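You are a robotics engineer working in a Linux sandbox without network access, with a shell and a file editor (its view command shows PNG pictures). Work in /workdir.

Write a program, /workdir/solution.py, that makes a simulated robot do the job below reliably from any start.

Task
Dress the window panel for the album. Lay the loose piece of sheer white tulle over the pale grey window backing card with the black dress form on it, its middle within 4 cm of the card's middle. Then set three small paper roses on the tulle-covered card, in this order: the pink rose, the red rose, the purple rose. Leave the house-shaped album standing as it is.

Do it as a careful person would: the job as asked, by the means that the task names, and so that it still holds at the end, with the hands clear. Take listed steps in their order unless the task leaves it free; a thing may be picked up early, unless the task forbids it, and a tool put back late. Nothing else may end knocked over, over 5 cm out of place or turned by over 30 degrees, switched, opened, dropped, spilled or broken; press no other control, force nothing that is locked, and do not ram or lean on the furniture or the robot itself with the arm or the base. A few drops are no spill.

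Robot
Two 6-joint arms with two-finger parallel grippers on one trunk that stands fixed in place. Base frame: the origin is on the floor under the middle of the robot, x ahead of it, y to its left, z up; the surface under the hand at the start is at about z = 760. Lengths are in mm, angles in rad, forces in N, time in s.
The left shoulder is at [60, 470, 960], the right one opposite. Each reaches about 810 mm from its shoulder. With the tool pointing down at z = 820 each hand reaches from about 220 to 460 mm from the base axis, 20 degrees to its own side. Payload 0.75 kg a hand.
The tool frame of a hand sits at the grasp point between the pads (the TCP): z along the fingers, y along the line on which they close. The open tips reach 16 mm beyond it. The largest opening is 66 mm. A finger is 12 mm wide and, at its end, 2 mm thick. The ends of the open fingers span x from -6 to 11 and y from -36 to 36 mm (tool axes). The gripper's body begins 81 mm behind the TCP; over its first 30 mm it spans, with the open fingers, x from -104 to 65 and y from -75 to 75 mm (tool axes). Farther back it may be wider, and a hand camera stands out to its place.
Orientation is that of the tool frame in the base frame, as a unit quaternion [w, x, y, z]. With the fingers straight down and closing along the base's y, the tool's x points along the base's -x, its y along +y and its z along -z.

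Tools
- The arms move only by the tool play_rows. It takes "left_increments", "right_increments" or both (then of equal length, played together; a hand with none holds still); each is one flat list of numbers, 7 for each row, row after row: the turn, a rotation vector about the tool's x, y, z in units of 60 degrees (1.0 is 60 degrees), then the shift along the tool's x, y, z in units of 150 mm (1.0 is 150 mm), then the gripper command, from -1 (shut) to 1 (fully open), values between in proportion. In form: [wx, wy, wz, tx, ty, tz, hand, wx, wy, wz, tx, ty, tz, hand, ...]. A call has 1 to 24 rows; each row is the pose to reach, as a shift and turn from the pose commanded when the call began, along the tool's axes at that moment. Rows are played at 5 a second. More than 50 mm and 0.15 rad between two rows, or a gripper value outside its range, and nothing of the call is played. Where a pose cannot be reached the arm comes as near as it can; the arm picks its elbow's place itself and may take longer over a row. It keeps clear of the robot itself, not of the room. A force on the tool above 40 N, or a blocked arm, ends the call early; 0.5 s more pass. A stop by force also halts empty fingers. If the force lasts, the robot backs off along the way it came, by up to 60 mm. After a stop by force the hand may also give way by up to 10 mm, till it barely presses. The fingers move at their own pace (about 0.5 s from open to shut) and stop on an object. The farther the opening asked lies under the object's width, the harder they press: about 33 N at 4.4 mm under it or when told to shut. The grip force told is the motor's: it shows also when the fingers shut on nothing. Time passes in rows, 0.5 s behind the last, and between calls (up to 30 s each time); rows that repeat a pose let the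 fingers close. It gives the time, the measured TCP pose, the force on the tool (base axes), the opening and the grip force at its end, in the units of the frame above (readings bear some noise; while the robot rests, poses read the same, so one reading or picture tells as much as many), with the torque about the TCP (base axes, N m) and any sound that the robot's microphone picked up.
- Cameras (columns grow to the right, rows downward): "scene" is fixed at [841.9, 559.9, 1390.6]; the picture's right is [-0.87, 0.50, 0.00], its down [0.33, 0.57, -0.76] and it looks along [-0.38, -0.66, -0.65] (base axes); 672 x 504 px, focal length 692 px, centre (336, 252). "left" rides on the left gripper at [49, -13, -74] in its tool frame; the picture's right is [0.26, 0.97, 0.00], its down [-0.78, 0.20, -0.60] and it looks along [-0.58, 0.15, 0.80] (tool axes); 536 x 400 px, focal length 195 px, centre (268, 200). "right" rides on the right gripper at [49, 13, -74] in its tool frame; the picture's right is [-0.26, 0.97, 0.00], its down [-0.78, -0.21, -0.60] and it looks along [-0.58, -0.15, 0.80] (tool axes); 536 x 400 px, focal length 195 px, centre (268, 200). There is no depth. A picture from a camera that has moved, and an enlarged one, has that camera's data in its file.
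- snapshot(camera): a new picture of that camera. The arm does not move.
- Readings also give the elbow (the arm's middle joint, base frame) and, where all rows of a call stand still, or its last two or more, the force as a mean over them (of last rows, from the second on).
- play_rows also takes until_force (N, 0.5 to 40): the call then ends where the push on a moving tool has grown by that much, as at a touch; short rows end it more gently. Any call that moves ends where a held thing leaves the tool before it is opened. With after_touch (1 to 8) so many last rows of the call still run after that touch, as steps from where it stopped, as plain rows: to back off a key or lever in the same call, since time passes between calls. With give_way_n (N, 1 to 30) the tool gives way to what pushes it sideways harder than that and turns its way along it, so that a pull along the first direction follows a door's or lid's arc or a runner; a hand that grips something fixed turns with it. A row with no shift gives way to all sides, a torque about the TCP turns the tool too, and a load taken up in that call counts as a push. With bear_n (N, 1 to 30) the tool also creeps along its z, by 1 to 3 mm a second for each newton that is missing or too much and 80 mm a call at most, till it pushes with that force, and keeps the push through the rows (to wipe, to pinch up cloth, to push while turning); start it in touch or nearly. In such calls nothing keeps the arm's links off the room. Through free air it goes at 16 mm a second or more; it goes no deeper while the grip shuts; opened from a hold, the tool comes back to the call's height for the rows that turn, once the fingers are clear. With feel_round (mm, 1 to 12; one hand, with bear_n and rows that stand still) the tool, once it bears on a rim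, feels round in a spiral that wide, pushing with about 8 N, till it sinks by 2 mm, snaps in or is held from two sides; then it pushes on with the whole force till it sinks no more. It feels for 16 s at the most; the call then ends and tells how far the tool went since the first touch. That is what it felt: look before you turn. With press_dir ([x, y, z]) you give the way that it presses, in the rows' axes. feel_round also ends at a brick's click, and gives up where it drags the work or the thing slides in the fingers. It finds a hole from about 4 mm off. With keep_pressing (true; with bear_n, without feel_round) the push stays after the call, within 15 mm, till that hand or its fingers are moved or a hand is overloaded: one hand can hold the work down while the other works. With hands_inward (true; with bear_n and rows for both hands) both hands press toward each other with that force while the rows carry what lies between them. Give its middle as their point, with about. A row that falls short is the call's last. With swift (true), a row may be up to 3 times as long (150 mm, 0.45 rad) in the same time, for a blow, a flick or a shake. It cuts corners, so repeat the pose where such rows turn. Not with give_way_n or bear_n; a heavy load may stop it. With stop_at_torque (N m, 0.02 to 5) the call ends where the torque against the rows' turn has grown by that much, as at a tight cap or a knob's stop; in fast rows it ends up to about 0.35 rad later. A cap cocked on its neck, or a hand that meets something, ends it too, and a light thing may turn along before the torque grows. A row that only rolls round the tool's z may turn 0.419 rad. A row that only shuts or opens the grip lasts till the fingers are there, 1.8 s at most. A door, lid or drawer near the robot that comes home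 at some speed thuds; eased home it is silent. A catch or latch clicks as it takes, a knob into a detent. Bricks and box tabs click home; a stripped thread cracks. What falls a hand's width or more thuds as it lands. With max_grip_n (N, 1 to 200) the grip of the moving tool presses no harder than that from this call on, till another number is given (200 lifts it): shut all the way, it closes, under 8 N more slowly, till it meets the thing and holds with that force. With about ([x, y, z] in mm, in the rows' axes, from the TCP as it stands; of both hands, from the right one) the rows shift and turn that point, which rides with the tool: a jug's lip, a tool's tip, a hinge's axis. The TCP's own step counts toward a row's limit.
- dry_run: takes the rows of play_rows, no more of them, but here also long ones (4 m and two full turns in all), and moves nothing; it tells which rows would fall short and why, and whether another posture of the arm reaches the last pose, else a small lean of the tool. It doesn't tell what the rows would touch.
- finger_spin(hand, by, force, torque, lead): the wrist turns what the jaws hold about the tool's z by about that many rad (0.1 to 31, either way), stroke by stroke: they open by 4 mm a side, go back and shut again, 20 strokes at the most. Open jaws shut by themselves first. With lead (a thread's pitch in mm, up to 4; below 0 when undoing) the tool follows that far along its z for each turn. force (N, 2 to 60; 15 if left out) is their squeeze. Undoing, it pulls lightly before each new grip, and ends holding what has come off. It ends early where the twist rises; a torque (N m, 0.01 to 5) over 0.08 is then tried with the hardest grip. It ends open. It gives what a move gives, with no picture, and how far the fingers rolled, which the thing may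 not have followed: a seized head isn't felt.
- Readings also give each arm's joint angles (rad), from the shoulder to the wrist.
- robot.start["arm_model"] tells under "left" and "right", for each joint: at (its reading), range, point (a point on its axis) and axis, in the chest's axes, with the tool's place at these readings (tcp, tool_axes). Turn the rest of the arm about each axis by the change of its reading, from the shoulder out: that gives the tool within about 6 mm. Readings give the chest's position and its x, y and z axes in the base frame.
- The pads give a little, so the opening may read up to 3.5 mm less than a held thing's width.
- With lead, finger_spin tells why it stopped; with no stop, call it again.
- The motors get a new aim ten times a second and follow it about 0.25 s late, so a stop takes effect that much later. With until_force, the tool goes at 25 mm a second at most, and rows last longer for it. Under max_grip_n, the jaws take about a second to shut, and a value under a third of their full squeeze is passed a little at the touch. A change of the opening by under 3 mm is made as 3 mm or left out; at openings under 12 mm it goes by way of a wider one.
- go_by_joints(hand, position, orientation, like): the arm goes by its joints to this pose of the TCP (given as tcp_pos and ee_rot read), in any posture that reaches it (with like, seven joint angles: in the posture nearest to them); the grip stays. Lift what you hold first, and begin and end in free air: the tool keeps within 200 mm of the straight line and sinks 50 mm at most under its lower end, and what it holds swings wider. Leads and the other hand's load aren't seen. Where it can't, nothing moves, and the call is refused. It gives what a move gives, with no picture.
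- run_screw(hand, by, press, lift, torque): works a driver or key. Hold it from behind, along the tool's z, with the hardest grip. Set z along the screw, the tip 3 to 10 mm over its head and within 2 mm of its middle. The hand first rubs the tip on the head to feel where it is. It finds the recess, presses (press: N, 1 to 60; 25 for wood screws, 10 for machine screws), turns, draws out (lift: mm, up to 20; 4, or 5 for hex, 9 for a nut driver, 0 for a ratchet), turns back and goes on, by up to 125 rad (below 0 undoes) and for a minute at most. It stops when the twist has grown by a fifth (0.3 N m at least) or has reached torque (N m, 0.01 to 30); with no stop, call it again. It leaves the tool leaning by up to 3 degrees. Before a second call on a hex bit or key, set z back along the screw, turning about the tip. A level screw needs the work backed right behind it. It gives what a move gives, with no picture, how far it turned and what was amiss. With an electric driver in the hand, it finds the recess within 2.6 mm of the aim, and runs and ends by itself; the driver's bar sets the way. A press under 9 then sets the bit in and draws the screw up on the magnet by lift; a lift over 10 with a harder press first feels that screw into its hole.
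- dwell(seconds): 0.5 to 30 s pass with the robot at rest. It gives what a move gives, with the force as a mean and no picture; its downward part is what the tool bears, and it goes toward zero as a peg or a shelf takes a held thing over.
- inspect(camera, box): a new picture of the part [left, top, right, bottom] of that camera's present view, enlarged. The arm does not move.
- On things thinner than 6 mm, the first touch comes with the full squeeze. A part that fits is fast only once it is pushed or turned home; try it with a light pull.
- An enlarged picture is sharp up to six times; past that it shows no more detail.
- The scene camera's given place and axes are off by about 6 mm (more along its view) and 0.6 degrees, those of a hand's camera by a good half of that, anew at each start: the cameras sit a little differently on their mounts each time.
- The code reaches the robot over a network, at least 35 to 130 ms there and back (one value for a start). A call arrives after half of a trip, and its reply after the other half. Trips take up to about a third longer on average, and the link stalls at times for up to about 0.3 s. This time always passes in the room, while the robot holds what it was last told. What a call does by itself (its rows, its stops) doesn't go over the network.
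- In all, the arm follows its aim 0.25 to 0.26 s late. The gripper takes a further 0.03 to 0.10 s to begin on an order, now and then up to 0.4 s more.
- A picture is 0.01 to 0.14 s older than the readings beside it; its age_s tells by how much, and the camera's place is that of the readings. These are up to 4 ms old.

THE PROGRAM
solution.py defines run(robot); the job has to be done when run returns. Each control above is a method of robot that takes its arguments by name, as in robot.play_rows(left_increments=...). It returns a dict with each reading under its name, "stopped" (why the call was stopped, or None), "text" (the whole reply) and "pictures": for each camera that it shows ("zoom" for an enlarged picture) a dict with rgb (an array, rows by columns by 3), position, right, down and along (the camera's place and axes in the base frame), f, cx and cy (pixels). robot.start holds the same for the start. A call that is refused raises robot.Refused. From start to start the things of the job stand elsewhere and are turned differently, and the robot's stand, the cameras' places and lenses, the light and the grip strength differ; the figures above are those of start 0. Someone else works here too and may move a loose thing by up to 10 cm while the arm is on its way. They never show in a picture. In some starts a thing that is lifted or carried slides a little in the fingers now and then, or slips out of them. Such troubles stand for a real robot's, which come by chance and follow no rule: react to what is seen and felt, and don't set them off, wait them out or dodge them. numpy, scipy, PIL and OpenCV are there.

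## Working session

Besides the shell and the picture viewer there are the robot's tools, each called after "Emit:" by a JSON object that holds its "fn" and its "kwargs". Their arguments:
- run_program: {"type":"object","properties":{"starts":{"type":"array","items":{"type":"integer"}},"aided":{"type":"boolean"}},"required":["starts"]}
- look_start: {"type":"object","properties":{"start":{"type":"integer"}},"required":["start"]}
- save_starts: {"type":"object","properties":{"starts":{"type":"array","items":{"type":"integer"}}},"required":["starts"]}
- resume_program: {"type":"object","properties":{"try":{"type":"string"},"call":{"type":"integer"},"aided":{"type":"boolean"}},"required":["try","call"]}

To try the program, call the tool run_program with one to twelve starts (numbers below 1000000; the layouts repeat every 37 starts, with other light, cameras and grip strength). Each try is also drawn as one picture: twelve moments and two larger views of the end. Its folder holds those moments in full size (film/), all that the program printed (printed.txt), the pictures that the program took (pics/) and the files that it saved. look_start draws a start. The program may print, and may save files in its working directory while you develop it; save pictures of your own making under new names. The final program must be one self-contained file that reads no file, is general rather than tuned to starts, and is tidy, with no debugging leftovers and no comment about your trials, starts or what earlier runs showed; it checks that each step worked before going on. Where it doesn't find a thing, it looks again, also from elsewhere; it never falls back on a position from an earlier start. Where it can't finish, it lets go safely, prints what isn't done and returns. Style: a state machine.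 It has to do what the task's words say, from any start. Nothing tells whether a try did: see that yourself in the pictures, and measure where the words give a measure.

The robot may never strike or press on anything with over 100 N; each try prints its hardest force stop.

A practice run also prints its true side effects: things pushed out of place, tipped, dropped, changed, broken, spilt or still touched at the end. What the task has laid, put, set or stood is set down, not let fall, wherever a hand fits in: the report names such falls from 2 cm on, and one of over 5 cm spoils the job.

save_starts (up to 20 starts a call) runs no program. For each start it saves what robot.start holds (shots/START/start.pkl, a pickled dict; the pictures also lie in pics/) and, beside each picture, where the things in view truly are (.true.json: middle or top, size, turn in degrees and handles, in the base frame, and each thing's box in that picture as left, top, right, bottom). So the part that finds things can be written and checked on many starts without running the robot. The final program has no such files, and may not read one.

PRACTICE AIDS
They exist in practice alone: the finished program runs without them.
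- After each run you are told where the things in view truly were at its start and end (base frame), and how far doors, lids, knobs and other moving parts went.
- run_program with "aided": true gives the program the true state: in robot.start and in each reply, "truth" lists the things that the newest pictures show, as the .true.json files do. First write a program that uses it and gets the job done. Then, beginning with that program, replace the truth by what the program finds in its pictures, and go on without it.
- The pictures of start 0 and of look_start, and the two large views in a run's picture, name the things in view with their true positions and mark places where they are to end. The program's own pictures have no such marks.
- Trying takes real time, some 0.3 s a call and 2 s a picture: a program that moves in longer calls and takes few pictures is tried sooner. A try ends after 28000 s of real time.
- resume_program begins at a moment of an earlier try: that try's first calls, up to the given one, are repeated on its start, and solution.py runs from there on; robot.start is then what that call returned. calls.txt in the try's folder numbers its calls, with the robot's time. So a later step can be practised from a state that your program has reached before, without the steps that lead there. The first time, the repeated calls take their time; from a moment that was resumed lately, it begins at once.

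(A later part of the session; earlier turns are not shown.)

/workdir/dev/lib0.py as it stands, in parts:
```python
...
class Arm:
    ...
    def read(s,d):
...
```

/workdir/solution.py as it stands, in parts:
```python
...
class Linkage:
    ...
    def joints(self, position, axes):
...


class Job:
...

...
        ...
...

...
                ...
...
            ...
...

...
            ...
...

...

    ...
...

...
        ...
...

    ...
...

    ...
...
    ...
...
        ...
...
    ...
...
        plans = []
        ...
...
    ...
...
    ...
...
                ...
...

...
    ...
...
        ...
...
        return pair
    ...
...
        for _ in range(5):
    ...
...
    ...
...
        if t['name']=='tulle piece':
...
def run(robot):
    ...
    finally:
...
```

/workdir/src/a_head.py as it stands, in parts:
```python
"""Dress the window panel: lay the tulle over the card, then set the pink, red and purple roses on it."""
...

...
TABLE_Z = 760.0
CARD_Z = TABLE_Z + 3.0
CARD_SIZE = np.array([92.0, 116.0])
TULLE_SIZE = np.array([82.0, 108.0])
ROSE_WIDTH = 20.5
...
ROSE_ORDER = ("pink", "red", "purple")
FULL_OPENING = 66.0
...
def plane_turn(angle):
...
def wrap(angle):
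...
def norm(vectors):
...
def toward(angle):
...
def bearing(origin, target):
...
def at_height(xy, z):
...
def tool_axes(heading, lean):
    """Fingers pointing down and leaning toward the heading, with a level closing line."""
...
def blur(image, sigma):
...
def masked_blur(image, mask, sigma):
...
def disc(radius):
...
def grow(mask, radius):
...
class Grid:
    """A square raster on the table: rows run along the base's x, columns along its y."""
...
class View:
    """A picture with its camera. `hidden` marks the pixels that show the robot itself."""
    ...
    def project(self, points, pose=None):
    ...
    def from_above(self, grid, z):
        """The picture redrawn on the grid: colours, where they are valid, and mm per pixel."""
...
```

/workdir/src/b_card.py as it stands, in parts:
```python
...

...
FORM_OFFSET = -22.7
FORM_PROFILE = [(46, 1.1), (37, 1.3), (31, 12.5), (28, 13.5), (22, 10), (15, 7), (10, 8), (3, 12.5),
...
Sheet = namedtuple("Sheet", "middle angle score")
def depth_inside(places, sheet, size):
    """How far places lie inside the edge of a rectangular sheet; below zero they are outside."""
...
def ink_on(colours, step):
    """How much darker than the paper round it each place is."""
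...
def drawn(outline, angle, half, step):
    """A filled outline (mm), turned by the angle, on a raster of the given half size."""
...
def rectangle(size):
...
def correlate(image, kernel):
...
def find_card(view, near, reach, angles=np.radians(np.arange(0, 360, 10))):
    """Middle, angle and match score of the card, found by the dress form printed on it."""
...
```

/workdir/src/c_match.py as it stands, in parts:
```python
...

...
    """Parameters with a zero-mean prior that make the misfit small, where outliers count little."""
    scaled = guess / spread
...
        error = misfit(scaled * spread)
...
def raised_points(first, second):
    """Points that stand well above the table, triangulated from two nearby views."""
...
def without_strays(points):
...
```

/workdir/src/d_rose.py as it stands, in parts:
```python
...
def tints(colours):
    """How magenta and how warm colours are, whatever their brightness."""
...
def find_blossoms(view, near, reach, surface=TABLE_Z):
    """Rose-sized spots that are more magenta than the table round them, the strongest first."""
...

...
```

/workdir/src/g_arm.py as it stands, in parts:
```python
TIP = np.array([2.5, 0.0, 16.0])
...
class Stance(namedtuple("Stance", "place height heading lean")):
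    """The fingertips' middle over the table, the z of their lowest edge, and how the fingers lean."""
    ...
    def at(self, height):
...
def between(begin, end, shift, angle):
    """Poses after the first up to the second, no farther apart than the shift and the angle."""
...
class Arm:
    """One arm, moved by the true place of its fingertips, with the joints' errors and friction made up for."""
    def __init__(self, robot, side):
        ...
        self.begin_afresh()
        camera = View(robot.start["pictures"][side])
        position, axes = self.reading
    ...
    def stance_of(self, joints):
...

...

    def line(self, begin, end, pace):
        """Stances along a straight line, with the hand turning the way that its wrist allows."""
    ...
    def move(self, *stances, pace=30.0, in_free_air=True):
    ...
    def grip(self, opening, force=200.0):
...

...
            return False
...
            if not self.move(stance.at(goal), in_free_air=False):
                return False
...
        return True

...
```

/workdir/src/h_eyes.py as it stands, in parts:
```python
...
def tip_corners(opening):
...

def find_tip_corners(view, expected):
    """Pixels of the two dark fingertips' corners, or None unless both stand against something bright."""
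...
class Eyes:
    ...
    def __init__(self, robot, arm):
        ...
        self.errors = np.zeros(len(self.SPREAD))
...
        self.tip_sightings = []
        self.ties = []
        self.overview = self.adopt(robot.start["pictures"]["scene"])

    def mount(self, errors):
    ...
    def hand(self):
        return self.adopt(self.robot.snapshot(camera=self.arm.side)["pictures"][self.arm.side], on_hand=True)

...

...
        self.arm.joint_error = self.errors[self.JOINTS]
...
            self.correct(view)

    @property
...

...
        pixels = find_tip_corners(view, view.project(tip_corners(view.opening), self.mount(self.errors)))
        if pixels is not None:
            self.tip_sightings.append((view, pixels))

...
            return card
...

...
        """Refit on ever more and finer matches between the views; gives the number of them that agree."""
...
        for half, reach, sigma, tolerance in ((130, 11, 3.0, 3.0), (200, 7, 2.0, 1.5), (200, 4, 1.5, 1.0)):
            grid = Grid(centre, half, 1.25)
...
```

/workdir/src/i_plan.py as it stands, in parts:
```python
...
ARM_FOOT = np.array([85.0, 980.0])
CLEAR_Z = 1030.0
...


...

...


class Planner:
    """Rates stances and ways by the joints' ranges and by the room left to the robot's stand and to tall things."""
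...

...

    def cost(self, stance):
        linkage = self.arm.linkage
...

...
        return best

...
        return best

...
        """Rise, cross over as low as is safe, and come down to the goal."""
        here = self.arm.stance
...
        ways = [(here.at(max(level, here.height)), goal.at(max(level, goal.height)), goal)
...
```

View /workdir/dev/m1.png

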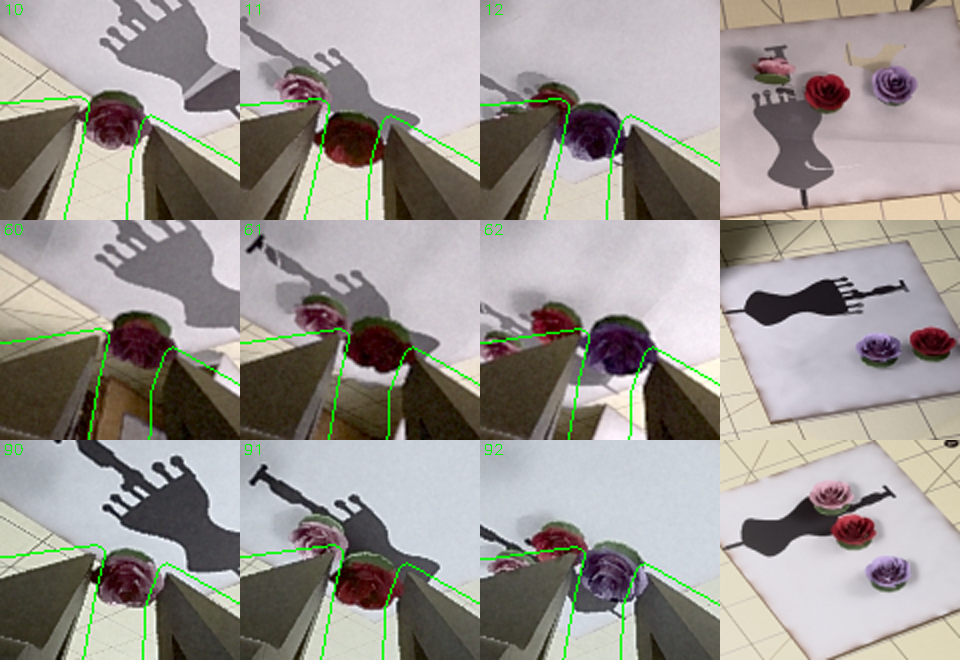

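```bash
cd /workdir; python - <<'E'
s=open('src/g_arm.py').read()
i=s.index("    def touch_down")
s=s[:i]+'''    def lower(self, stance, surface):
        """Creep down till the fingertips are at the stance's height, or press lightly on the surface."""
        goal = max(stance.height, surface) + 10
        if not self.move(stance.at(goal), pace=6):
            return False
        stance = stance._replace(place=2 * stance.place - self.stance.place)
        least_lag = self.stance.height - goal
        while self.stance.height > stance.height + 0.7:
            goal -= np.clip(self.stance.height - stance.height, 1.5, 2.5)
            if not self.move(stance.at(goal), in_free_air=False):
                return False
            lag = self.stance.height - goal
            least_lag = min(least_lag, lag)
            if lag - least_lag > (5 if self.stance.height < surface + 3 else 11):
                return self.stance.height < surface + 6
        return True
'''
open('src/g_arm.py','w').write(s)

s=open('src/h_eyes.py').read()
s=s.replace('''        self.ties = []
        self.tip_sightings = []
''','''        self.card_sightings = []
        self.tip_sightings = []
        self.ties = []
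''')
i=s.index("    def refit(")
s=s[:i]+'''    def refit(self):
        self.errors = robust_fit(self.misfit, self.errors, self.SPREAD)
        self.arm.joint_error = self.errors[self.JOINTS]
        for view, _ in self.card_sightings:
            self.correct(view)

    @property
    def scene_is_tied(self):
        return any(view.joints is None for view, _ in self.card_sightings)

    def tie_by_fingertips(self, view):
        pixels = find_tip_corners(view, view.project(tip_corners(view.opening), self.mount(self.errors)))
        if pixels is not None:
            self.tip_sightings.append((view, pixels))

    def tie_by_card(self, view, card):
        """Refit roughly, so that this view shows the card where the first one does. Gives the card's place."""
        seen = find_card(self.correct(view), card.middle, 60, card.angle + np.radians([-10, 0, 10]))
        if seen.score < CARD_MATCH:
            return card
        marks = seen.middle + np.array([[35, FORM_OFFSET], [-25, FORM_OFFSET]]) @ plane_turn(seen.angle).T
        self.card_sightings.append((view, view.project(at_height(marks, CARD_Z))))
        first, first_pixels = self.card_sightings[0]
        self.ties = [(first, other, first_pixels, pixels, 3.0) for other, pixels in self.card_sightings[1:]]
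        self.refit()
        return find_card(view, seen.middle, 60, seen.angle + np.radians([-5, 0, 5]))

    def tie_by_texture(self, centre):
        """Refit on ever more and finer matches between the views; gives the number of them that agree."""
        views = [view for view, _ in self.card_sightings]
'''+s[s.index("        for half, reach, sigma"):].replace("self.refit(views)","self.refit()")
open('src/h_eyes.py','w').write(s)

s=open('src/b_card.py').read()
s=s.replace("FORM_OFFSET = -22.7","CARD_MATCH = 0.8\nFORM_OFFSET = -22.7")
open('src/b_card.py','w').write(s)
s=open('src/c_match.py').read()
s=s.replace("def robust_fit(misfit, guess, spread, rounds=8):","def robust_fit(misfit, guess, spread):").replace("for _ in range(rounds):","for _ in range(6):")
open('src/c_match.py','w').write(s)

s=open('src/d_rose.py').read()
s+='''

def colour_of(blossom):
    """Beside the wooden table the red rose looks warmer, the purple one cooler and the pink one alike."""
    difference = blossom.warmth - blossom.ground_warmth
    if difference > 0.33:
        return "red"
    return "purple" if difference < -0.65 * blossom.strength else "pink"
'''
open('src/d_rose.py','w').write(s)

s=open('src/i_plan.py').read()
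i=s.index("    def travel(")
s=s[:i]+'''    def best_pair(self, takes, puts, mismatch):
        """Of (dislike, stance) options to take a thing and to put it down, the best two with a safe way between."""
        takes, puts = ([(cost, stance) for dislike, stance in options if np.isfinite(cost := dislike + self.cost(stance))]
                       for options in (takes, puts))
        pairs = sorted(((a + b + mismatch(take, put), take, put) for a, take in takes for b, put in puts), key=lambda pair: pair[0])
        best, least = None, UNSAFE
        for cost, take, put in pairs[:60]:
            if cost < least and (total := cost + 0.5 * self.way_cost(take.at(CARRY_Z), put.at(CARRY_Z))) < least:
                best, least = (take, put), total
        note("  pair", least, best and np.degrees([best[0][2:], best[1][2:]]).ravel())
        return best

    def viewpoint(self, spot, height, heading, lean):
        """A stance, like the one asked for, from which the fingers leave the hand camera a free view of the spot."""
        options = []
        for tilt in np.radians(np.arange(0, 41, 5)):
            ahead, _, above = tool_axes(0, tilt) @ (self.arm.mount[0] - TIP)
            for off_middle in np.radians([0, 12, 24]):
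                setback = ahead + (above + height - TABLE_Z) * np.tan(tilt + FREE_VIEW + off_middle)
                for swing in np.radians(np.arange(-180, 180, 20)):
                    dislike = 2 * swing ** 2 + 6 * (tilt - lean) ** 2 + 30 * off_middle ** 2
                    options.append((dislike, Stance(spot - setback * toward(heading + swing), height, heading + swing, tilt)))
        best, least = None, UNSAFE
        for dislike, stance in sorted(options, key=lambda option: option[0]):
            if dislike < least and (cost := dislike + self.cost(stance)) < least:
                best, least = stance, cost
        return best

    def travel(self, goal):
        """Rise, cross over as low as is safe, and come down to the goal."""
        here = self.arm.stance
        lowest = max(min(here.height, goal.height), TABLE_Z + (50 if norm(goal.place - here.place) > 15 else 0))
        ways = [(here.at(max(level, here.height)), goal.at(max(level, goal.height)), goal)
                for level in (lowest, max(here.height, goal.height, TABLE_Z + 120), CLEAR_Z)]
        costs = [self.way_cost(*way) + 0.3 * rank for rank, way in enumerate(ways)]
        return min(costs) < UNSAFE and self.arm.move(*ways[int(np.argmin(costs))])
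'''
s=s.replace("CLEAR_Z = 1030.0\n","CLEAR_Z = 1030.0\nCARRY_Z = TABLE_Z + 28\nFREE_VIEW = np.radians(9)\nUNSAFE = 25.0\n")
open('src/i_plan.py','w').write(s)
E
cat > src/e_tulle.py <<'E'


# ---------------------------------------------------------------- finding the tulle

def outline_evidence(views, grid, card):
    """On the bare table the tulle shows as a cooler patch. Summed over a patch, this gives how well its edge shows."""
    slopes, count = 0.0, 0.0
    for view in views:
        colours, valid, coarseness = view.from_above(grid, TABLE_Z + 2)
        valid &= blur(colours.max(axis=2), 1.0) > 30
        usable = ~grow(~valid, 4 / grid.step) & (coarseness < 6) & (depth_inside(grid.xy, card, CARD_SIZE) < -12)
        slope = np.dstack(np.gradient(masked_blur(tints(colours)[1], valid, 2.5 / grid.step), grid.step))
        slopes = slopes + slope * (usable * norm(slope) / (norm(slope) ** 2 + 0.008 ** 2))[..., None]
        count = count + usable
    slopes = slopes / np.maximum(count, 1)[..., None]
    spread = np.gradient(slopes[..., 0], axis=0) + np.gradient(slopes[..., 1], axis=1)
    return spread * grid.step / (2 * TULLE_SIZE.sum())


def print_depth(view, grid):
    """How dark the print is that lies on or next to each place, and where that can be seen."""
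    colours, valid, coarseness = view.from_above(grid, TABLE_Z + 2)
    depth = cv2.dilate(blur(ink_on(colours, grid.step), 1.0 / grid.step), disc(4 / grid.step))
    return depth, ~grow(~valid, 7 / grid.step) & (coarseness < 3)


def veil_evidence(bare_views, views, grid):
    """On the mat and the card the tulle shows only by paling their print. Above zero where it has done so."""
    votes, weights = 0.0, 0.0
    for bare_view, view in zip(bare_views, views):
        (bare, bare_valid), (now, valid) = print_depth(bare_view, grid), print_depth(view, grid)
        weight = np.clip((bare - 0.04) / 0.08, 0, 1) * (bare_valid & valid)
        votes = votes + weight * np.clip((0.87 - now / np.maximum(bare, 0.01)) / 0.1, -1, 1)
        weights = weights + weight
    return votes / np.maximum(weights, 1) * grid.step ** 2 / (0.3 * TULLE_SIZE.prod())


def fit_tulle(evidence, grid, bias=0.0):
    """The tulle-sized rectangle that takes in the most evidence."""
    best = Sheet(grid.xy[0, 0], 0.0, -np.inf)
    for angle in np.radians(np.arange(-90, 90, 5)):
        score = correlate(evidence, blur(drawn(rectangle(TULLE_SIZE), angle, 80, grid.step), 2.0 / grid.step)) + bias
        cell = np.unravel_index(score.argmax(), score.shape)
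        if score[cell] > best.score:
            best = Sheet(grid.place(cell), angle, float(score[cell]))
    return best
E
cat > src/j_job.py <<'E'


# ---------------------------------------------------------------- the job

TABLE_MIDDLE = np.array([450.0, 0.0])
LONGEST_REACH = 750.0
LOOK_Z = TABLE_Z + 120
WORK_LEAN = np.radians(27)
PINCH_OPENING = 33.0
PINCH_INSET = 23.0
TULLE_MATCH = 0.45
TULLE_HELD = 1.1
ROSE_OPENING = 38.0
ROSE_GRIP = 8.0
ROSE_PITCH = 27.0
MOST_VISITS = 8


class Unfinished(Exception):
    """The job can't go on."""


class Job:
    """The state machine. Each state is a method that returns the next state, or None when all is done."""

    def __init__(self, robot):
        self.robot = robot
        self.arms = [Arm(robot, side) for side in ("left", "right")]
        self.arm = self.eyes = self.planner = None
        self.lookouts = []
        self.survey = []
        self.card = self.approach = self.overlook = self.bare_views = None
        self.tulle = self.rose = self.transfer = None
        self.not_tulle = []
        self.tulle_is_laid = False
        self.set_roses = []
        self.visits = Counter()

    def run(self):
        state = self.clear_the_view
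        try:
            while state is not None:
                self.visits[state, len(self.set_roses)] += 1
                note("STATE", state.__name__)
                if self.visits[state, len(self.set_roses)] > MOST_VISITS:
                    raise Unfinished("the step '%s' keeps failing" % state.__name__.replace("_", " "))
                state = state()
        except (Unfinished, self.robot.Refused) as reason:
            left = ["lay the tulle"] * (not self.tulle_is_laid)
            left += ["set the %s rose" % colour for colour in ROSE_ORDER[len(self.set_roses):]]
            print("Not done: %s (%s)." % (", ".join(left), reason))
        self.withdraw()

    def withdraw(self):
        """Set down whatever is still held, and take the hand away."""
        if self.arm is None:
            return
        if self.arm.asked_opening == 0:
            self.arm.lower(self.arm.stance.at(CARD_Z + 5), CARD_Z)
            self.arm.grip(ROSE_OPENING)
        rest(self.arm)

    # ---- looking

    def look_at(self, spot, height=LOOK_Z, heading=None, lean=0.0):
        """A hand picture of the spot, as a list that is empty where the hand can't get there."""
        stance = self.planner.viewpoint(spot, height, self.arm.outward(spot) if heading is None else heading, lean)
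        return self.look_from(stance) if stance else []

    def look_from(self, stance):
        if not self.planner.travel(stance):
            return []
        if self.arm.asked_opening < FULL_OPENING:
            self.arm.grip(FULL_OPENING)
        return [self.eyes.hand()]

    def zoom_at(self, spot, radius):
        return [self.eyes.zoom(spot, radius)] if self.eyes.scene_is_tied else []

    def pan(self, spot):
        """Hand pictures from high above, turning from left to right."""
        shoulder, outward = self.arm.linkage.shoulder[:2], self.arm.outward(spot)
        place = shoulder + np.clip(norm(spot - shoulder) - 150, 340, 440) * toward(outward)
        return [view for swing in np.radians([75, 45, 15, -15, -45, -75])
                for view in self.look_from(Stance(place, CLEAR_Z, outward + swing, np.radians(20)))]

    def view_card(self):
        """Pictures of the card, always from the same stance so that they can be compared. Notes where it lies."""
        stance, spot = self.overlook
        views = self.look_from(stance) or self.look_from(stance)
        if not views:
            raise Unfinished("the hand can't get to look at the card")
        views += self.zoom_at(spot, 150)
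        seen = [find_card(view, self.card.middle, 120) for view in views]
        note("  card", seen)
        self.card = next((card for card in seen if card.score > CARD_MATCH), self.card)
        return views

    def surface_at(self, place):
        return CARD_Z + 1 if depth_inside(place, self.card, CARD_SIZE) > -5 else TABLE_Z

    # ---- getting ready

    def clear_the_view(self):
        for arm in self.arms:
            rest(arm)
        scene = View(self.robot.snapshot(camera="scene")["pictures"]["scene"])
        card = find_card(scene, TABLE_MIDDLE, 600)
        self.card = card if card.score > CARD_MATCH else None
        strongest = {colour_of(blossom): blossom.place for blossom in reversed(find_blossoms(scene, TABLE_MIDDLE, 850))
                     if min(arm.distance(blossom.place) for arm in self.arms) < LONGEST_REACH}
        places = [*strongest.values(), self.card.middle if self.card else TABLE_MIDDLE]
        note("  first", card, strongest)
        for arm in sorted(self.arms, key=lambda arm: sum(arm.distance(place) for place in places)):
            self.lookouts += [(arm, places[-1]), (arm, arm.linkage.shoulder[:2] + [400, 0])]
        return self.look_around

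    def look_around(self):
        if not self.lookouts:
            raise Unfinished("the card wasn't found")
        if self.arm is not None:
            rest(self.arm)
        self.arm, spot = self.lookouts.pop(0)
        self.eyes, self.planner = Eyes(self.robot, self.arm), Planner(self.arm)
        self.survey = self.pan(spot)
        views = self.look_at(spot, CLEAR_Z)
        for view in views + self.survey:
            self.card = find_card(view, spot, 300)
            if self.card.score > CARD_MATCH and self.arm.distance(self.card.middle) < LONGEST_REACH:
                return self.calibrate
        return self.look_around

    def calibrate(self):
        high_views = self.survey[2:4] + self.look_at(self.card.middle, CLEAR_Z)
        for view in self.survey:
            self.eyes.tie_by_fingertips(view)
        for view in high_views + [self.eyes.zoom(self.card.middle, 190)]:
            self.card = self.eyes.tie_by_card(view, self.card)
        self.map_tall_things()
        for height, swing, lean in ((140, 0, 10), (110, 40, 15), (100, -40, 20), (85, 0, 35)):
            for view in self.look_at(self.card.middle, TABLE_Z + height, self.approach + np.radians(swing), np.radians(lean)):
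                self.eyes.tie_by_fingertips(view)
                self.card = self.eyes.tie_by_card(view, self.card)
        agreeing = self.eyes.tie_by_texture(self.card.middle)
        note("cal", agreeing, len(self.eyes.card_sightings), len(self.eyes.tip_sightings), self.eyes.scene_is_tied, np.degrees(self.eyes.errors[:6]), self.eyes.errors[9:12])
        if agreeing < 50:
            return self.look_around
        self.map_tall_things()
        stance = self.planner.viewpoint(self.card.middle, LOOK_Z, self.approach, 0.0)
        if stance is None:
            return self.look_around
        self.overlook = stance, self.card.middle
        self.bare_views = self.view_card()
        return self.search_tulle

    def map_tall_things(self):
        """Note what stands on the table, and the side from which the card is best reached."""
        views = [self.eyes.correct(view) for view in self.survey]
        self.planner.avoid([raised_points(first, second) for first, second in zip(views, views[1:])])
        outward = self.arm.outward(self.card.middle)
        stances = [Stance(self.card.middle, CARD_Z, outward + swing, lean)
                   for swing in np.radians(np.arange(-120, 121, 10)) for lean in WORK_LEAN + np.radians([0, 10, 20])]
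        self.approach = min(stances, key=lambda stance: self.planner.cost(stance) + 0.5 * (stance.heading - outward) ** 2
                            + 10 * (stance.lean - WORK_LEAN) ** 2).heading
        note("  tall", self.planner.tall_things.n, "approach", np.degrees(self.approach))

    # ---- the tulle

    def search_tulle(self):
        views = (self.survey or self.pan(self.card.middle)) + [self.eyes.scene()]
        self.survey = []
        grid = Grid(self.card.middle, 380, 2.0)
        possible = (self.arm.distance(grid.xy) < LONGEST_REACH) & (grid.xy[..., 0] > STAND_CORNER[0])
        for place in self.not_tulle:
            possible &= norm(grid.xy - place) > 30
        self.tulle = fit_tulle(outline_evidence(views, grid, self.card), grid, possible - 1.0)
        note("  tulle?", self.tulle)
        return self.locate_tulle

    def locate_tulle(self):
        expected = self.tulle.middle
        grid = Grid(expected, 190, 1.0)
        from_card = norm(expected - self.card.middle)
        evidence, views = 0.0, []
        if self.transfer or from_card < 130:
            views = self.view_card()
            evidence = veil_evidence(self.bare_views, views, grid) * (norm(grid.xy - self.card.middle) < 115)
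        if from_card > 60:
            views = self.look_at(expected) + self.zoom_at(expected, 150)
        evidence = evidence + outline_evidence(views, grid, self.card)
        seen = fit_tulle(evidence, grid, -0.1 * np.tanh(norm(grid.xy - expected) / 40))
        note("  tulle", seen, "expected", expected, "off card", norm(seen.middle - self.card.middle))
        if seen.score < TULLE_MATCH:
            self.not_tulle.append(expected)
            return self.search_tulle
        self.tulle = seen
        self.tulle_is_laid = norm(seen.middle - self.card.middle) < 28
        return self.find_rose if self.tulle_is_laid else self.pinch_tulle

    def plan_tulle(self):
        """Pinch it across a corner, so that the crease stays away from its middle, and lay it square on the card."""
        plans = []
        twist = wrap(2 * (self.card.angle - self.tulle.angle)) / 2
        for corner in rectangle(TULLE_SIZE - 2 * PINCH_INSET):
            offset = plane_turn(self.tulle.angle) @ corner
            diagonal = self.tulle.angle + np.arctan2(*np.sign(corner[::-1]))
            for heading in diagonal + np.radians([-90, 90]):
                takes = [(30 * (lean - WORK_LEAN) ** 2, Stance(self.tulle.middle + offset, TABLE_Z, heading, lean))
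                         for lean in np.radians(np.arange(15, 46, 4))]
                lays = [(4 * skew ** 2, Stance(self.card.middle + plane_turn(twist + skew) @ offset, CARD_Z, heading + twist + skew, lean))
                        for lean in np.radians(np.arange(15, 48, 4)) for skew in np.radians(np.arange(-60, 61, 15))]
                pair = self.planner.best_pair(takes, lays, lambda take, lay: 10 * (take.lean - lay.lean) ** 2)
                if pair:
                    trailing = -np.cos(diagonal - bearing(self.tulle.middle, self.card.middle))
                    plans.append((sum(map(self.planner.cost, pair)) + 4 * (pair[1].heading - heading - twist) ** 2 + trailing, pair))
        if not plans:
            raise Unfinished("the tulle is out of reach")
        return min(plans, key=lambda plan: plan[0])[1]

    def pinch_tulle(self):
        take, lay = self.plan_tulle()
        self.arm.grip(PINCH_OPENING)
        if not self.planner.travel(take.at(TABLE_Z + 24)):
            return self.locate_tulle
        if norm(self.tulle.middle - self.card.middle) > 130:
            grid = Grid(self.tulle.middle, 190, 2.0)
            evidence = outline_evidence([self.eyes.hand()] + self.zoom_at(self.tulle.middle, 150), grid, self.card)
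            seen = fit_tulle(evidence, grid, -0.2 * (norm(grid.xy - self.tulle.middle) > 8))
            note("  still", seen)
            if norm(seen.middle - self.tulle.middle) > 8:
                self.tulle = seen if seen.score > TULLE_MATCH - 0.2 else self.tulle
                return self.locate_tulle
        self.transfer = take, lay
        self.arm.lower(take.at(TABLE_Z - 8), self.surface_at(take.place))
        self.arm.grip(0)
        note("  pinch", self.arm.opening, self.arm.stance.height)
        if self.arm.move(take.at(CARRY_Z), pace=8) and self.arm.opening > TULLE_HELD:
            return self.lay_tulle
        self.release_tulle(take)
        return self.locate_tulle

    def lay_tulle(self):
        take, lay = self.transfer
        carried = self.arm.move(lay.at(CARRY_Z), pace=12)
        self.release_tulle(lay if carried else self.arm.stance)
        hand = self.arm.stance
        self.tulle = self.tulle._replace(middle=hand.place + plane_turn(hand.heading - take.heading) @ (self.tulle.middle - take.place))
        return self.locate_tulle

    def release_tulle(self, stance):
        surface = self.surface_at(stance.place)
        self.arm.lower(stance.at(surface + 3), surface)
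        self.arm.grip(PINCH_OPENING + 8)
        self.arm.move(stance.at(TABLE_Z + 60), pace=10)

    # ---- the roses

    def loose_blossoms(self, view, near, reach):
        return [blossom for blossom in find_blossoms(view, near, reach, self.surface_at(near))
                if all(norm(blossom.place - rose.place) > 13 for rose in self.set_roses)]

    def wanted(self, blossoms):
        """Those that may be the next rose: by the look that it had from close by, else by its colour."""
        if self.rose_warmth is None:
            return [blossom for blossom in blossoms if colour_of(blossom) == ROSE_ORDER[len(self.set_roses)]]
        return sorted((blossom for blossom in blossoms if abs(min(blossom.warmth, 0.9) - min(self.rose_warmth, 0.9)) < 0.3),
                      key=lambda blossom: abs(blossom.warmth - self.rose_warmth) - blossom.strength)

    def find_rose(self):
        """The rose counts as found once two views from different places show it on the same spot of the table."""
        self.rose_warmth = None
        earlier = self.loose_blossoms(self.eyes.scene(), self.arm.linkage.shoulder[:2], LONGEST_REACH + 30)
        spots = [blossom.place for blossom in self.wanted(earlier)[:2]]
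        spots += [self.card.middle + 240 * toward(self.approach + swing) for swing in np.radians([180, 120, -120, 60, -60])]
        for look in range(10):
            if not spots:
                break
            spot = spots.pop(0)
            for view in self.look_at(spot, CLEAR_Z, self.arm.outward(spot) + 0.5 * (look % 2), 0.3 * (look % 2)):
                seen = self.loose_blossoms(view, spot, 280)
                note("  rose?", spot, seen[:4])
                for blossom in self.wanted(seen)[:2]:
                    if any(norm(blossom.place - other.place) < (12 if self.eyes.scene_is_tied else 28) for other in earlier):
                        self.rose = blossom
                        return self.pick_rose
                    spots.insert(0, blossom.place)
                earlier += seen
        raise Unfinished("the %s rose wasn't found" % ROSE_ORDER[len(self.set_roses)])

    def rose_spot(self):
        """The roses stand in a row that is filled from its far end, where card and tulle overlap most."""
        middle = (self.card.middle + self.tulle.middle) / 2
        row = [middle + ROSE_PITCH * (along * toward(self.approach) + across * toward(self.approach + np.pi / 2))
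               for across in (0, -1.2, 1.2) for along in (1, 0, -1)]
        return next(spot for spot in row if all(norm(spot - rose.place) > 22 for rose in self.set_roses))

    def plan_rose(self, neighbours):
        def round_rose(place, height, heading, lean):
            return Stance(place + 7 * np.sin(lean) * toward(heading), height, heading, lean)

        def crowding(stance, others):
            fingers = stance.place + np.outer([-1, 1], toward(stance.heading + np.pi / 2)) * (ROSE_OPENING / 2 + 2)
            return sum((max(0, 21 - norm(fingers - other.place).min()) / 3) ** 2 for other in others)

        leans = np.radians(np.arange(7, 48, 4))
        takes = [round_rose(self.rose.place, self.surface_at(self.rose.place) + 1, heading, lean)
                 for heading in np.radians(np.arange(0, 360, 15)) for lean in leans]
        puts = [round_rose(self.rose_spot(), CARD_Z, self.approach + swing, lean)
                for swing in np.radians(np.arange(-30, 31, 10)) for lean in leans[2:]]
        pair = self.planner.best_pair(
            [(crowding(take, neighbours), take) for take in takes],
            [(crowding(put, self.set_roses) + 3 * (put.heading - self.approach) ** 2 + 20 * (put.lean - WORK_LEAN) ** 2, put) for put in puts],
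            lambda take, put: 12 * (take.lean - put.lean) ** 2 + 0.1 * wrap(take.heading - put.heading) ** 2)
        if pair is None:
            raise Unfinished("the %s rose is out of reach" % ROSE_ORDER[len(self.set_roses)])
        return pair

    def on_panel(self, place):
        return depth_inside(place, self.card, CARD_SIZE) > 8 and depth_inside(place, self.tulle, TULLE_SIZE) > 4

    def pick_rose(self):
        take, put = self.plan_rose([])
        self.arm.grip(ROSE_OPENING)
        for height, tolerance in ((70, 25), (22, 5)):
            if not self.planner.travel(take.at(take.height + height)):
                return self.find_rose
            blossoms = self.loose_blossoms(self.eyes.hand(), self.rose.place, 130)
            seen = self.wanted(blossoms)
            note("  rose", height, self.rose.place, blossoms[:3])
            if not seen:
                return self.find_rose
            shift = seen[0].place - self.rose.place
            self.rose, self.rose_warmth = seen[0], seen[0].warmth
            if self.on_panel(self.rose.place):
                return self.check_rose
            if norm(shift) > tolerance:
                return self.pick_rose
            if height > 50:
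                take, put = self.plan_rose([other for other in blossoms if other is not self.rose] + self.set_roses)
            else:
                take = take._replace(place=take.place + shift)
        self.transfer = take, put
        if self.arm.lower(take, take.height - 1):
            self.close_on_rose()
        if self.arm.move(take.at(CARRY_Z), pace=8) and self.holds_rose():
            return self.set_rose
        return self.pick_rose

    def close_on_rose(self):
        """Shut gently; where the fingertips rub on the table, ease them off it."""
        for _ in range(5):
            self.arm.grip(0, ROSE_GRIP)
            note("  grip", self.arm.opening, self.arm.stance.height)
            if self.arm.opening < ROSE_WIDTH + 1.5:
                return
            self.arm.ease(2.0)

    def holds_rose(self):
        return ROSE_WIDTH - 14 < self.arm.opening < ROSE_WIDTH + 3

    def set_rose(self):
        """The rose is let go just over the tulle, which would shoot out from under it if it were pressed."""
        take, put = self.transfer
        hang = 11 * abs(np.sin(put.lean - take.lean))
        arrived = self.arm.move(put.at(CARRY_Z), pace=18) and self.holds_rose()
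        if arrived or self.holds_rose():
            self.arm.lower((put if arrived else self.arm.stance).at(CARD_Z + 6 + hang), CARD_Z + 1)
        note("  release", self.arm.opening, self.arm.stance.height, peek())
        self.rose = self.rose._replace(place=self.arm.stance.place)
        self.arm.grip(ROSE_WIDTH + 9)
        self.arm.move(self.arm.stance.at(TABLE_Z + 55), pace=8)
        return self.check_rose if arrived else self.pick_rose

    def check_rose(self):
        views = self.view_card()
        for view in views:
            blossoms = self.loose_blossoms(view, self.card.middle, 120)
            note("  check", self.rose.place, blossoms[:3])
            near = [blossom for blossom in blossoms if norm(blossom.place - self.rose.place) < 15] or self.wanted(blossoms)
            if near:
                self.rose = near[0]
                if not self.on_panel(self.rose.place):
                    return self.pick_rose
                self.set_roses.append(self.rose)
                return self.find_rose if len(self.set_roses) < len(ROSE_ORDER) else None
        return self.find_rose


def run(robot):
    Job(robot).run()
E
python - <<'E'
s=open('/workdir/src/a_head.py').read()
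s=s.replace("from collections import namedtuple","from collections import Counter, namedtuple")
open('/workdir/src/a_head.py','w').write(s)
s=open('/workdir/src/g_arm.py').read()
s=s.replace('''    def line(self''','''    def distance(self, places):
        return norm(places - self.linkage.shoulder[:2])

    def line(self''')
s+='''
    def ease(self, rise):
        planned = self.stance_of(self.planned)
        self.move(planned.at(planned.height + rise), in_free_air=False)
'''
open('/workdir/src/g_arm.py','w').write(s)
s=open('/workdir/src/i_plan.py').read()
s=s.replace('''class Planner:''','''def rest(arm):
    """Straight up, over everything on the table, and aside."""
    arm.move(arm.stance.at(max(CLEAR_Z, arm.stance.height)), Stance(arm.linkage.shoulder[:2] + [270, 0], CLEAR_Z, 0.0, 0.0))


class Planner:''').replace('''    def cost(self''','''    def avoid(self, clouds):
        points = without_strays(np.vstack([np.zeros((0, 3)), *clouds]))
        self.tall_things = cKDTree(np.vstack([np.zeros((1, 3)), points[points[:, 0] > STAND_CORNER[0] + 30]]))

    def cost(self''')
open('/workdir/src/i_plan.py','w').write(s)
s=open('/workdir/src/j_job.py').read()
s=s.replace('''            self.arm.grip(ROSE_OPENING)
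        rest(self.arm)
''','''            self.arm.grip(ROSE_OPENING)
        self.planner.travel(Stance(self.arm.linkage.shoulder[:2] + [270, 0], CLEAR_Z, 0.0, 0.0))
''')
open('/workdir/src/j_job.py','w').write(s)
E
cat > dev/devlog.py <<'E'


import pickle
np.set_printoptions(precision=1,suppress=True,linewidth=200)
_LOG=open('log.txt','w');_KEEP=[];_LEADS=[];_ST=[''];_TR=[None];_JOB=[]
def _f(x):
    if isinstance(x,(float,np.floating)):return round(float(x),2)
    if isinstance(x,np.ndarray):return np.round(x.astype(float),1).tolist()
    if isinstance(x,(list,tuple)):return [_f(y) for y in x]
    if isinstance(x,dict):return {k:_f(v) for k,v in x.items()}
    return x
def note(*a):
    if a[0]=='STATE':_ST[0]=a[1]
    print(*[_f(x) for x in a],file=_LOG,flush=True)
def _truth(tr):
    o=[]
    for t in tr or []:
        if t['name']=='tulle piece':
            C=np.array(t['own_corners']);d=C[0]+C[3]-C[1]-C[2];o.insert(0,'tulle %s top %.0f open %.2f rot %.0f'%(t['centre'],t['top_z'],t['lies_open'],np.degrees(np.arctan2(-d[0],d[1]))))
        if t['name']=='paper rose':o.append('rose %s/%s'%(t['centre'],t['tilt']))
        if t['name']=='window backing' and 'centre' in t:o.append('card %s'%t['centre'][:2])
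    return '; '.join(o).replace('.0','')
def peek():
    if _TR[0] is not None:_JOB[0].eyes.hand()
    return ''
class _Spy:
    def __init__(s,r): s.r=r;s.start=r.start;s.Refused=r.Refused;s.said=''
    def __getattr__(s,n):
        def f(**k):
            r=getattr(s.r,n)(**k)
            if n in('snapshot','inspect') and 'truth' in r:
                _TR[0]=r['truth'];t=_truth(r['truth'])
                if t!=s.said:s.said=t;note('    TRUE',t)
            return r
        return f
_adopt=Eyes.adopt
def _adopt2(s,p,on_hand=False):
    v=_adopt(s,p,on_hand);_KEEP.append((_ST[0]+('' if on_hand else '_z'),s,v,_TR[0]));return v
Eyes.adopt=_adopt2
_ll=Arm.learn_leads
def _ll2(s,before):
    _LEADS.append((s.side,before,s.joints,s.linkage.joints(*s.aim),s.share,s.planned));_ll(s,before)
Arm.learn_leads=_ll2
def run(robot):
    _JOB.append(Job(_Spy(robot)))
    try:_JOB[0].run()
    finally:
        pickle.dump([(tag,E.correct(v).__dict__,tr) for tag,E,v,tr in _KEEP],open('views.pkl','wb'));pickle.dump(_LEADS,open('leads.pkl','wb'))
E
cat > dev/build.sh <<'E'
cd /workdir; cat src/*.py dev/devlog.py "$@" > solution.py; python -m py_compile solution.py
E
sh dev/build.sh; python --version; du -sh runs; df -h . | tail -1
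```

```text
Python 3.13.15
739M	runs
/dev/vda        252G  2.3G   79G   3% /
```

Emit:
{"fn": "run_program", "kwargs": {"starts": [14,18,5], "aided": true}}

```text
start 14: the program ran to its end; ended at 282 s after 184 calls; force stops 0; side effects: none; picture: runs/013_start14/film.png
truly, at the start (base frame, mm): tulle piece middle [298.0, -203.0, 763.0], its own corners [[303.0, -132.0, 760.0], [234.0, -214.0, 760.0], [291.0, -272.0, 760.0], [361.0, -190.0, 760.0]], 100% lying open; window backing top [416.0, -315.0, 763.0], turned -137.0 degrees; paper rose middle [552.0, -78.0, 764.0], turned 5.0 degrees; paper rose middle [740.0, -252.0, 764.0], turned 18.0 degrees; paper rose middle [600.0, -120.0, 764.0], turned 126.0 degrees; mini album middle [298.0, -552.0, 866.0], turned 59.0 degrees; small tulle bow middle [358.0, -545.0, 969.0], its own corners [[351.0, -569.0, 995.0], [362.0, -551.0, 999.0], [377.0, -532.0, 994.0], [344.0, -577.0, 987.0]], 22% lying open; small tulle bow knot middle [355.0, -542.0, 954.0], turned to -0.1 degrees (shut 0.0, open 188.0); album twine middle [364.0, -470.0, 861.0]; large tulle bow middle [302.0, -616.0, 956.0], its own corners [[340.0, -572.0, 946.0], [297.0, -628.0, 978.0], [291.0, -643.0, 923.0], [269.0, -658.0, 932.0]], 32% lying open; album cover middle [338.0, -586.0, 860.0], turned to 24.8 degrees (shut 0.0, open 255.0); flowered album page middle [310.0, -563.0, 850.0], turned to 9.6 degrees (shut 0.0, open 255.0); dotted album page middle [297.0, -551.0, 850.0], turned to 2.7 degrees (shut 0.0, open 255.0); striped album page middle [312.0, -569.0, 847.0], turned to 8.5 degrees (shut 0.0, open 255.0); craft mat top [395.0, -421.0, 761.0], turned -135.0 degrees; window backing middle [416.0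, -315.0, 762.0], turned -135.0 degrees
truly, at the end (base frame, mm): tulle piece middle [436.0, -320.0, 766.0], its own corners [[487.0, -270.0, 762.0], [380.0, -286.0, 763.0], [388.0, -366.0, 767.0], [490.0, -353.0, 767.0]], 100% lying open; window backing top [416.0, -315.0, 763.0], turned -137.0 degrees; paper rose middle [447.0, -333.0, 769.0], turned 0.0 degrees; paper rose middle [428.0, -317.0, 768.0], turned -45.0 degrees; paper rose middle [400.0, -306.0, 767.0], turned 73.0 degrees; mini album middle [298.0, -552.0, 866.0], turned 59.0 degrees; small tulle bow middle [358.0, -545.0, 969.0], its own corners [[351.0, -569.0, 995.0], [362.0, -551.0, 999.0], [377.0, -533.0, 994.0], [344.0, -577.0, 987.0]], 22% lying open; small tulle bow knot middle [355.0, -542.0, 954.0], turned to -0.1 degrees (shut 0.0, open 188.0); large tulle bow knot middle [297.0, -608.0, 954.0], turned to -0.2 degrees (shut 0.0, open 188.0); large tulle bow middle [302.0, -616.0, 956.0], its own corners [[340.0, -572.0, 946.0], [297.0, -628.0, 978.0], [291.0, -643.0, 923.0], [270.0, -658.0, 932.0]], 32% lying open; dotted album page middle [297.0, -551.0, 850.0], turned to 2.7 degrees (shut 0.0, open 255.0); flowered album page middle [310.0, -563.0, 850.0], turned to 9.6 degrees (shut 0.0, open 255.0); album cover middle [338.0, -586.0, 860.0], turned to 24.9 degrees (shut 0.0, open 255.0); striped album page middle [312.0, -569.0, 847.0], turned to 8.3 degrees (shut 0.0, open 255.0); craft mat top [395.0, -421.0, 761.0], turned -135.0 degrees; window backing middle [416.0, -315.0, 762.0], turned -135.0 degrees
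truly, parts that move: small tulle bow knot turns from 0 (shut) to 188 (open) degrees: -0.1 at the start, -0.1 to -0.1 on the way, -0.1 at the end; album cover turns from 0 (shut) to 255 (open) degrees: 24.8 at the start, 24.8 to 24.9 on the way, 24.9 at the end; flowered album page turns from 0 (shut) to 255 (open) degrees: 9.6 at the start, 9.6 to 9.6 on the way, 9.6 at the end; dotted album page turns from 0 (shut) to 255 (open) degrees: 2.7 at the start, 2.7 to 2.7 on the way, 2.7 at the end; striped album page turns from 0 (shut) to 255 (open) degrees: 8.5 at the start, 8.3 to 8.5 on the way, 8.3 at the end; large tulle bow knot turns from 0 (shut) to 188 (open) degrees: -0.2 at the start, -0.2 to -0.2 on the way, -0.2 at the end; desk lamp head turns from 0 (shut) to 50 (open) degrees: 0 at the start, 0 to 0 on the way, 0 at the end

start 18: the program ran to its end; ended at 342 s after 226 calls; force stops 0; side effects: none; picture: runs/013_start18/film.png
truly, at the start (base frame, mm): tulle piece middle [304.0, 17.0, 763.0], its own corners [[258.0, 71.0, 760.0], [266.0, -36.0, 760.0], [348.0, -36.0, 760.0], [340.0, 71.0, 760.0]], 100% lying open; window backing top [467.0, 22.0, 763.0], turned -92.0 degrees; paper rose middle [472.0, 281.0, 764.0], turned -98.0 degrees; paper rose middle [548.0, 220.0, 764.0], turned 121.0 degrees; paper rose middle [475.0, 362.0, 764.0], turned -149.0 degrees; mini album middle [621.0, -271.0, 866.0], turned -173.0 degrees; small tulle bow middle [578.0, -228.0, 969.0], its own corners [[602.0, -219.0, 995.0], [581.0, -222.0, 999.0], [557.0, -221.0, 994.0], [612.0, -219.0, 987.0]], 23% lying open; small tulle bow knot middle [578.0, -232.0, 954.0], turned to -0.1 degrees (shut 0.0, open 188.0); album twine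 middle [516.0, -270.0, 861.0]; craft mat top [527.0, -68.0, 761.0], turned -90.0 degrees; album cover middle [623.0, -218.0, 860.0], turned to 24.8 degrees (shut 0.0, open 255.0); striped photo flap middle [579.0, -271.0, 826.0], turned to 0.0 degrees (shut 0.0, open 165.0); window backing middle [467.0, 22.0, 762.0], turned -90.0 degrees; flowered album page middle [622.0, -255.0, 850.0], turned to 9.6 degrees (shut 0.0, open 255.0); striped album page middle [626.0, -250.0, 847.0], turned to 8.4 degrees (shut 0.0, open 255.0); dotted album page middle [622.0, -273.0, 850.0], turned to 2.8 degrees (shut 0.0, open 255.0)
truly, at the end (base frame, mm): tulle piece middle [491.0, 25.0, 769.0], its own corners [[441.0, 73.0, 778.0], [461.0, -30.0, 763.0], [542.0, -20.0, 768.0], [513.0, 75.0, 763.0]], 99% lying open; window backing top [473.0, 16.0, 763.0], turned -90.0 degrees; paper rose middle [489.0, -11.0, 768.0], turned -117.0 degrees; paper rose middle [470.0, 9.0, 768.0], turned 104.0 degrees; paper rose middle [450.0, 25.0, 767.0], turned 176.0 degrees; mini album middle [621.0, -271.0, 866.0], turned -173.0 degrees; album twine middle [516.0, -270.0, 861.0]; small tulle bow middle [578.0, -228.0, 969.0], its own corners [[602.0, -219.0, 995.0], [581.0, -222.0, 999.0], [557.0, -221.0, 994.0], [612.0, -219.0, 987.0]], 23% lying open; small tulle bow knot middle [578.0, -232.0, 954.0], turned to -0.1 degrees (shut 0.0, open 188.0); dotted album page middle [622.0, -273.0, 850.0], turned to 2.7 degrees (shut 0.0, open 255.0); flowered album page middle [622.0, -255.0, 850.0], turned to 9.6 degrees (shut 0.0, open 255.0); large tulle bow knot middle [665.0, -237.0, 954.0], turned to -0.2 degrees (shut 0.0, open 188.0); striped album page middle [626.0, -250.0, 847.0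], turned to 8.4 degrees (shut 0.0, open 255.0); album cover middle [623.0, -218.0, 860.0], turned to 24.9 degrees (shut 0.0, open 255.0); large tulle bow middle [669.0, -228.0, 956.0], its own corners [[611.0, -226.0, 946.0], [681.0, -225.0, 978.0], [697.0, -220.0, 923.0], [722.0, -227.0, 932.0]], 34% lying open
truly, parts that move: small tulle bow knot turns from 0 (shut) to 188 (open) degrees: -0.1 at the start, -0.1 to -0.1 on the way, -0.1 at the end; album cover turns from 0 (shut) to 255 (open) degrees: 24.8 at the start, 24.8 to 24.9 on the way, 24.9 at the end; striped photo flap turns from 0 (shut) to 165 (open) degrees: 0 at the start, 0 to 0 on the way, 0 at the end; flowered album page turns from 0 (shut) to 255 (open) degrees: 9.6 at the start, 9.6 to 9.6 on the way, 9.6 at the end; striped album page turns from 0 (shut) to 255 (open) degrees: 8.4 at the start, 8.4 to 8.4 on the way, 8.4 at the end; dotted album page turns from 0 (shut) to 255 (open) degrees: 2.8 at the start, 2.7 to 2.8 on the way, 2.7 at the end; large tulle bow knot turns from 0 (shut) to 188 (open) degrees: -0.2 at the start, -0.2 to -0.2 on the way, -0.2 at the end; glue gun switch turns from -12 (shut) to 12 (open) degrees: -12 at the start, -12 to -12 on the way, -12 at the end

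start 5: the program ran to its end; ended at 422 s after 289 calls; force stops 0; side effects: none; picture: runs/013_start5/film.png
truly, at the start (base frame, mm): tulle piece middle [304.0, -33.0, 763.0], its own corners [[258.0, 21.0, 760.0], [266.0, -86.0, 760.0], [348.0, -86.0, 760.0], [340.0, 21.0, 760.0]], 100% lying open; window backing top [467.0, -28.0, 763.0], turned -92.0 degrees; paper rose middle [438.0, 252.0, 764.0], turned -155.0 degrees; paper rose middle [513.0, 131.0, 764.0], turned -1.0 degrees; paper rose middle [254.0, 207.0, 764.0], turned 13.0 degrees; mini album middle [567.0, -279.0, 866.0], turned -63.0 degrees; large tulle bow middle [510.0, -249.0, 956.0], its own corners [[529.0, -304.0, 946.0], [503.0, -238.0, 978.0], [494.0, -225.0, 923.0], [491.0, -199.0, 932.0]], 33% lying open; large tulle bow knot middle [520.0, -249.0, 954.0], turned to -0.1 degrees (shut 0.0, open 188.0); album cover middle [517.0, -295.0, 860.0], turned to 24.8 degrees (shut 0.0, open 255.0); small tulle bow middle [542.0, -333.0, 969.0], its own corners [[525.0, -315.0, 995.0], [535.0, -333.0, 999.0], [543.0, -356.0, 994.0], [522.0, -305.0, 987.0]], 23% lying open; small tulle bow knot middle [546.0, -332.0, 954.0], turned to -0.1 degrees (shut 0.0, open 188.0); striped album page middle [546.0, -281.0, 847.0], turned to 8.5 degrees (shut 0.0, open 255.0); flowered album page middle [552.0, -283.0, 850.0], turned to 9.6 degrees (shut 0.0, open 255.0); dotted album page middle [569.0, -277.0, 850.0], turned to 2.7 degrees (shut 0.0, open 255.0); craft mat top [527.0, -118.0, 761.0], turned -90.0 degrees; window backing middle [467.0, -28.0, 762.0], turned -90.0 degrees
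truly, at the end (base frame, mm): tulle piece middle [478.0, -24.0, 769.0], its own corners [[434.0, 26.0, 785.0], [443.0, -77.0, 763.0], [525.0, -73.0, 767.0], [506.0, 25.0, 763.0]], 100% lying open; window backing top [467.0, -28.0, 763.0], turned -92.0 degrees; paper rose middle [438.0, 252.0, 764.0], turned -155.0 degrees; paper rose middle [513.0, 131.0, 764.0], turned -1.0 degrees; paper rose middle [254.0, 207.0, 764.0], turned 13.0 degrees; mini album middle [567.0, -279.0, 866.0], turned -63.0 degrees; small tulle bow middle [542.0, -333.0, 969.0], its own corners [[525.0, -315.0, 995.0], [535.0, -333.0, 999.0], [543.0, -356.0, 994.0], [522.0, -305.0, 987.0]], 23% lying open; small tulle bow knot middle [546.0, -332.0, 954.0], turned to -0.1 degrees (shut 0.0, open 188.0); large tulle bow middle [510.0, -249.0, 956.0], its own corners [[529.0, -304.0, 946.0], [503.0, -238.0, 978.0], [494.0, -225.0, 923.0], [491.0, -199.0, 932.0]], 33% lying open; large tulle bow knot middle [520.0, -249.0, 954.0], turned to -0.1 degrees (shut 0.0, open 188.0); album cover middle [517.0, -295.0, 860.0], turned to 24.8 degrees (shut 0.0, open 255.0); striped album page middle [546.0, -281.0, 847.0], turned to 8.4 degrees (shut 0.0, open 255.0); flowered album page middle [552.0, -283.0, 850.0], turned to 9.6 degrees (shut 0.0, open 255.0); dotted album page middle [569.0, -277.0, 850.0], turned to 2.7 degrees (shut 0.0, open 255.0)
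truly, parts that move: large tulle bow knot turns from 0 (shut) to 188 (open) degrees: -0.1 at the start, -0.1 to -0.1 on the way, -0.1 at the end; album cover turns from 0 (shut) to 255 (open) degrees: 24.8 at the start, 24.8 to 24.8 on the way, 24.8 at the end; small tulle bow knot turns from 0 (shut) to 188 (open) degrees: -0.1 at the start, -0.1 to -0.1 on the way, -0.1 at the end; striped album page turns from 0 (shut) to 255 (open) degrees: 8.5 at the start, 8.4 to 8.5 on the way, 8.4 at the end; flowered album page turns from 0 (shut) to 255 (open) degrees: 9.6 at the start, 9.6 to 9.6 on the way, 9.6 at the end; dotted album page turns from 0 (shut) to 255 (open) degrees: 2.7 at the start, 2.7 to 2.7 on the way, 2.7 at the end; striped photo flap turns from 0 (shut) to 165 (open) degrees: 0 at the start, 0 to 0 on the way, 0 at the end
Not done: set the pink rose, set the red rose, set the purple rose (the step 'find rose' keeps failing).
```

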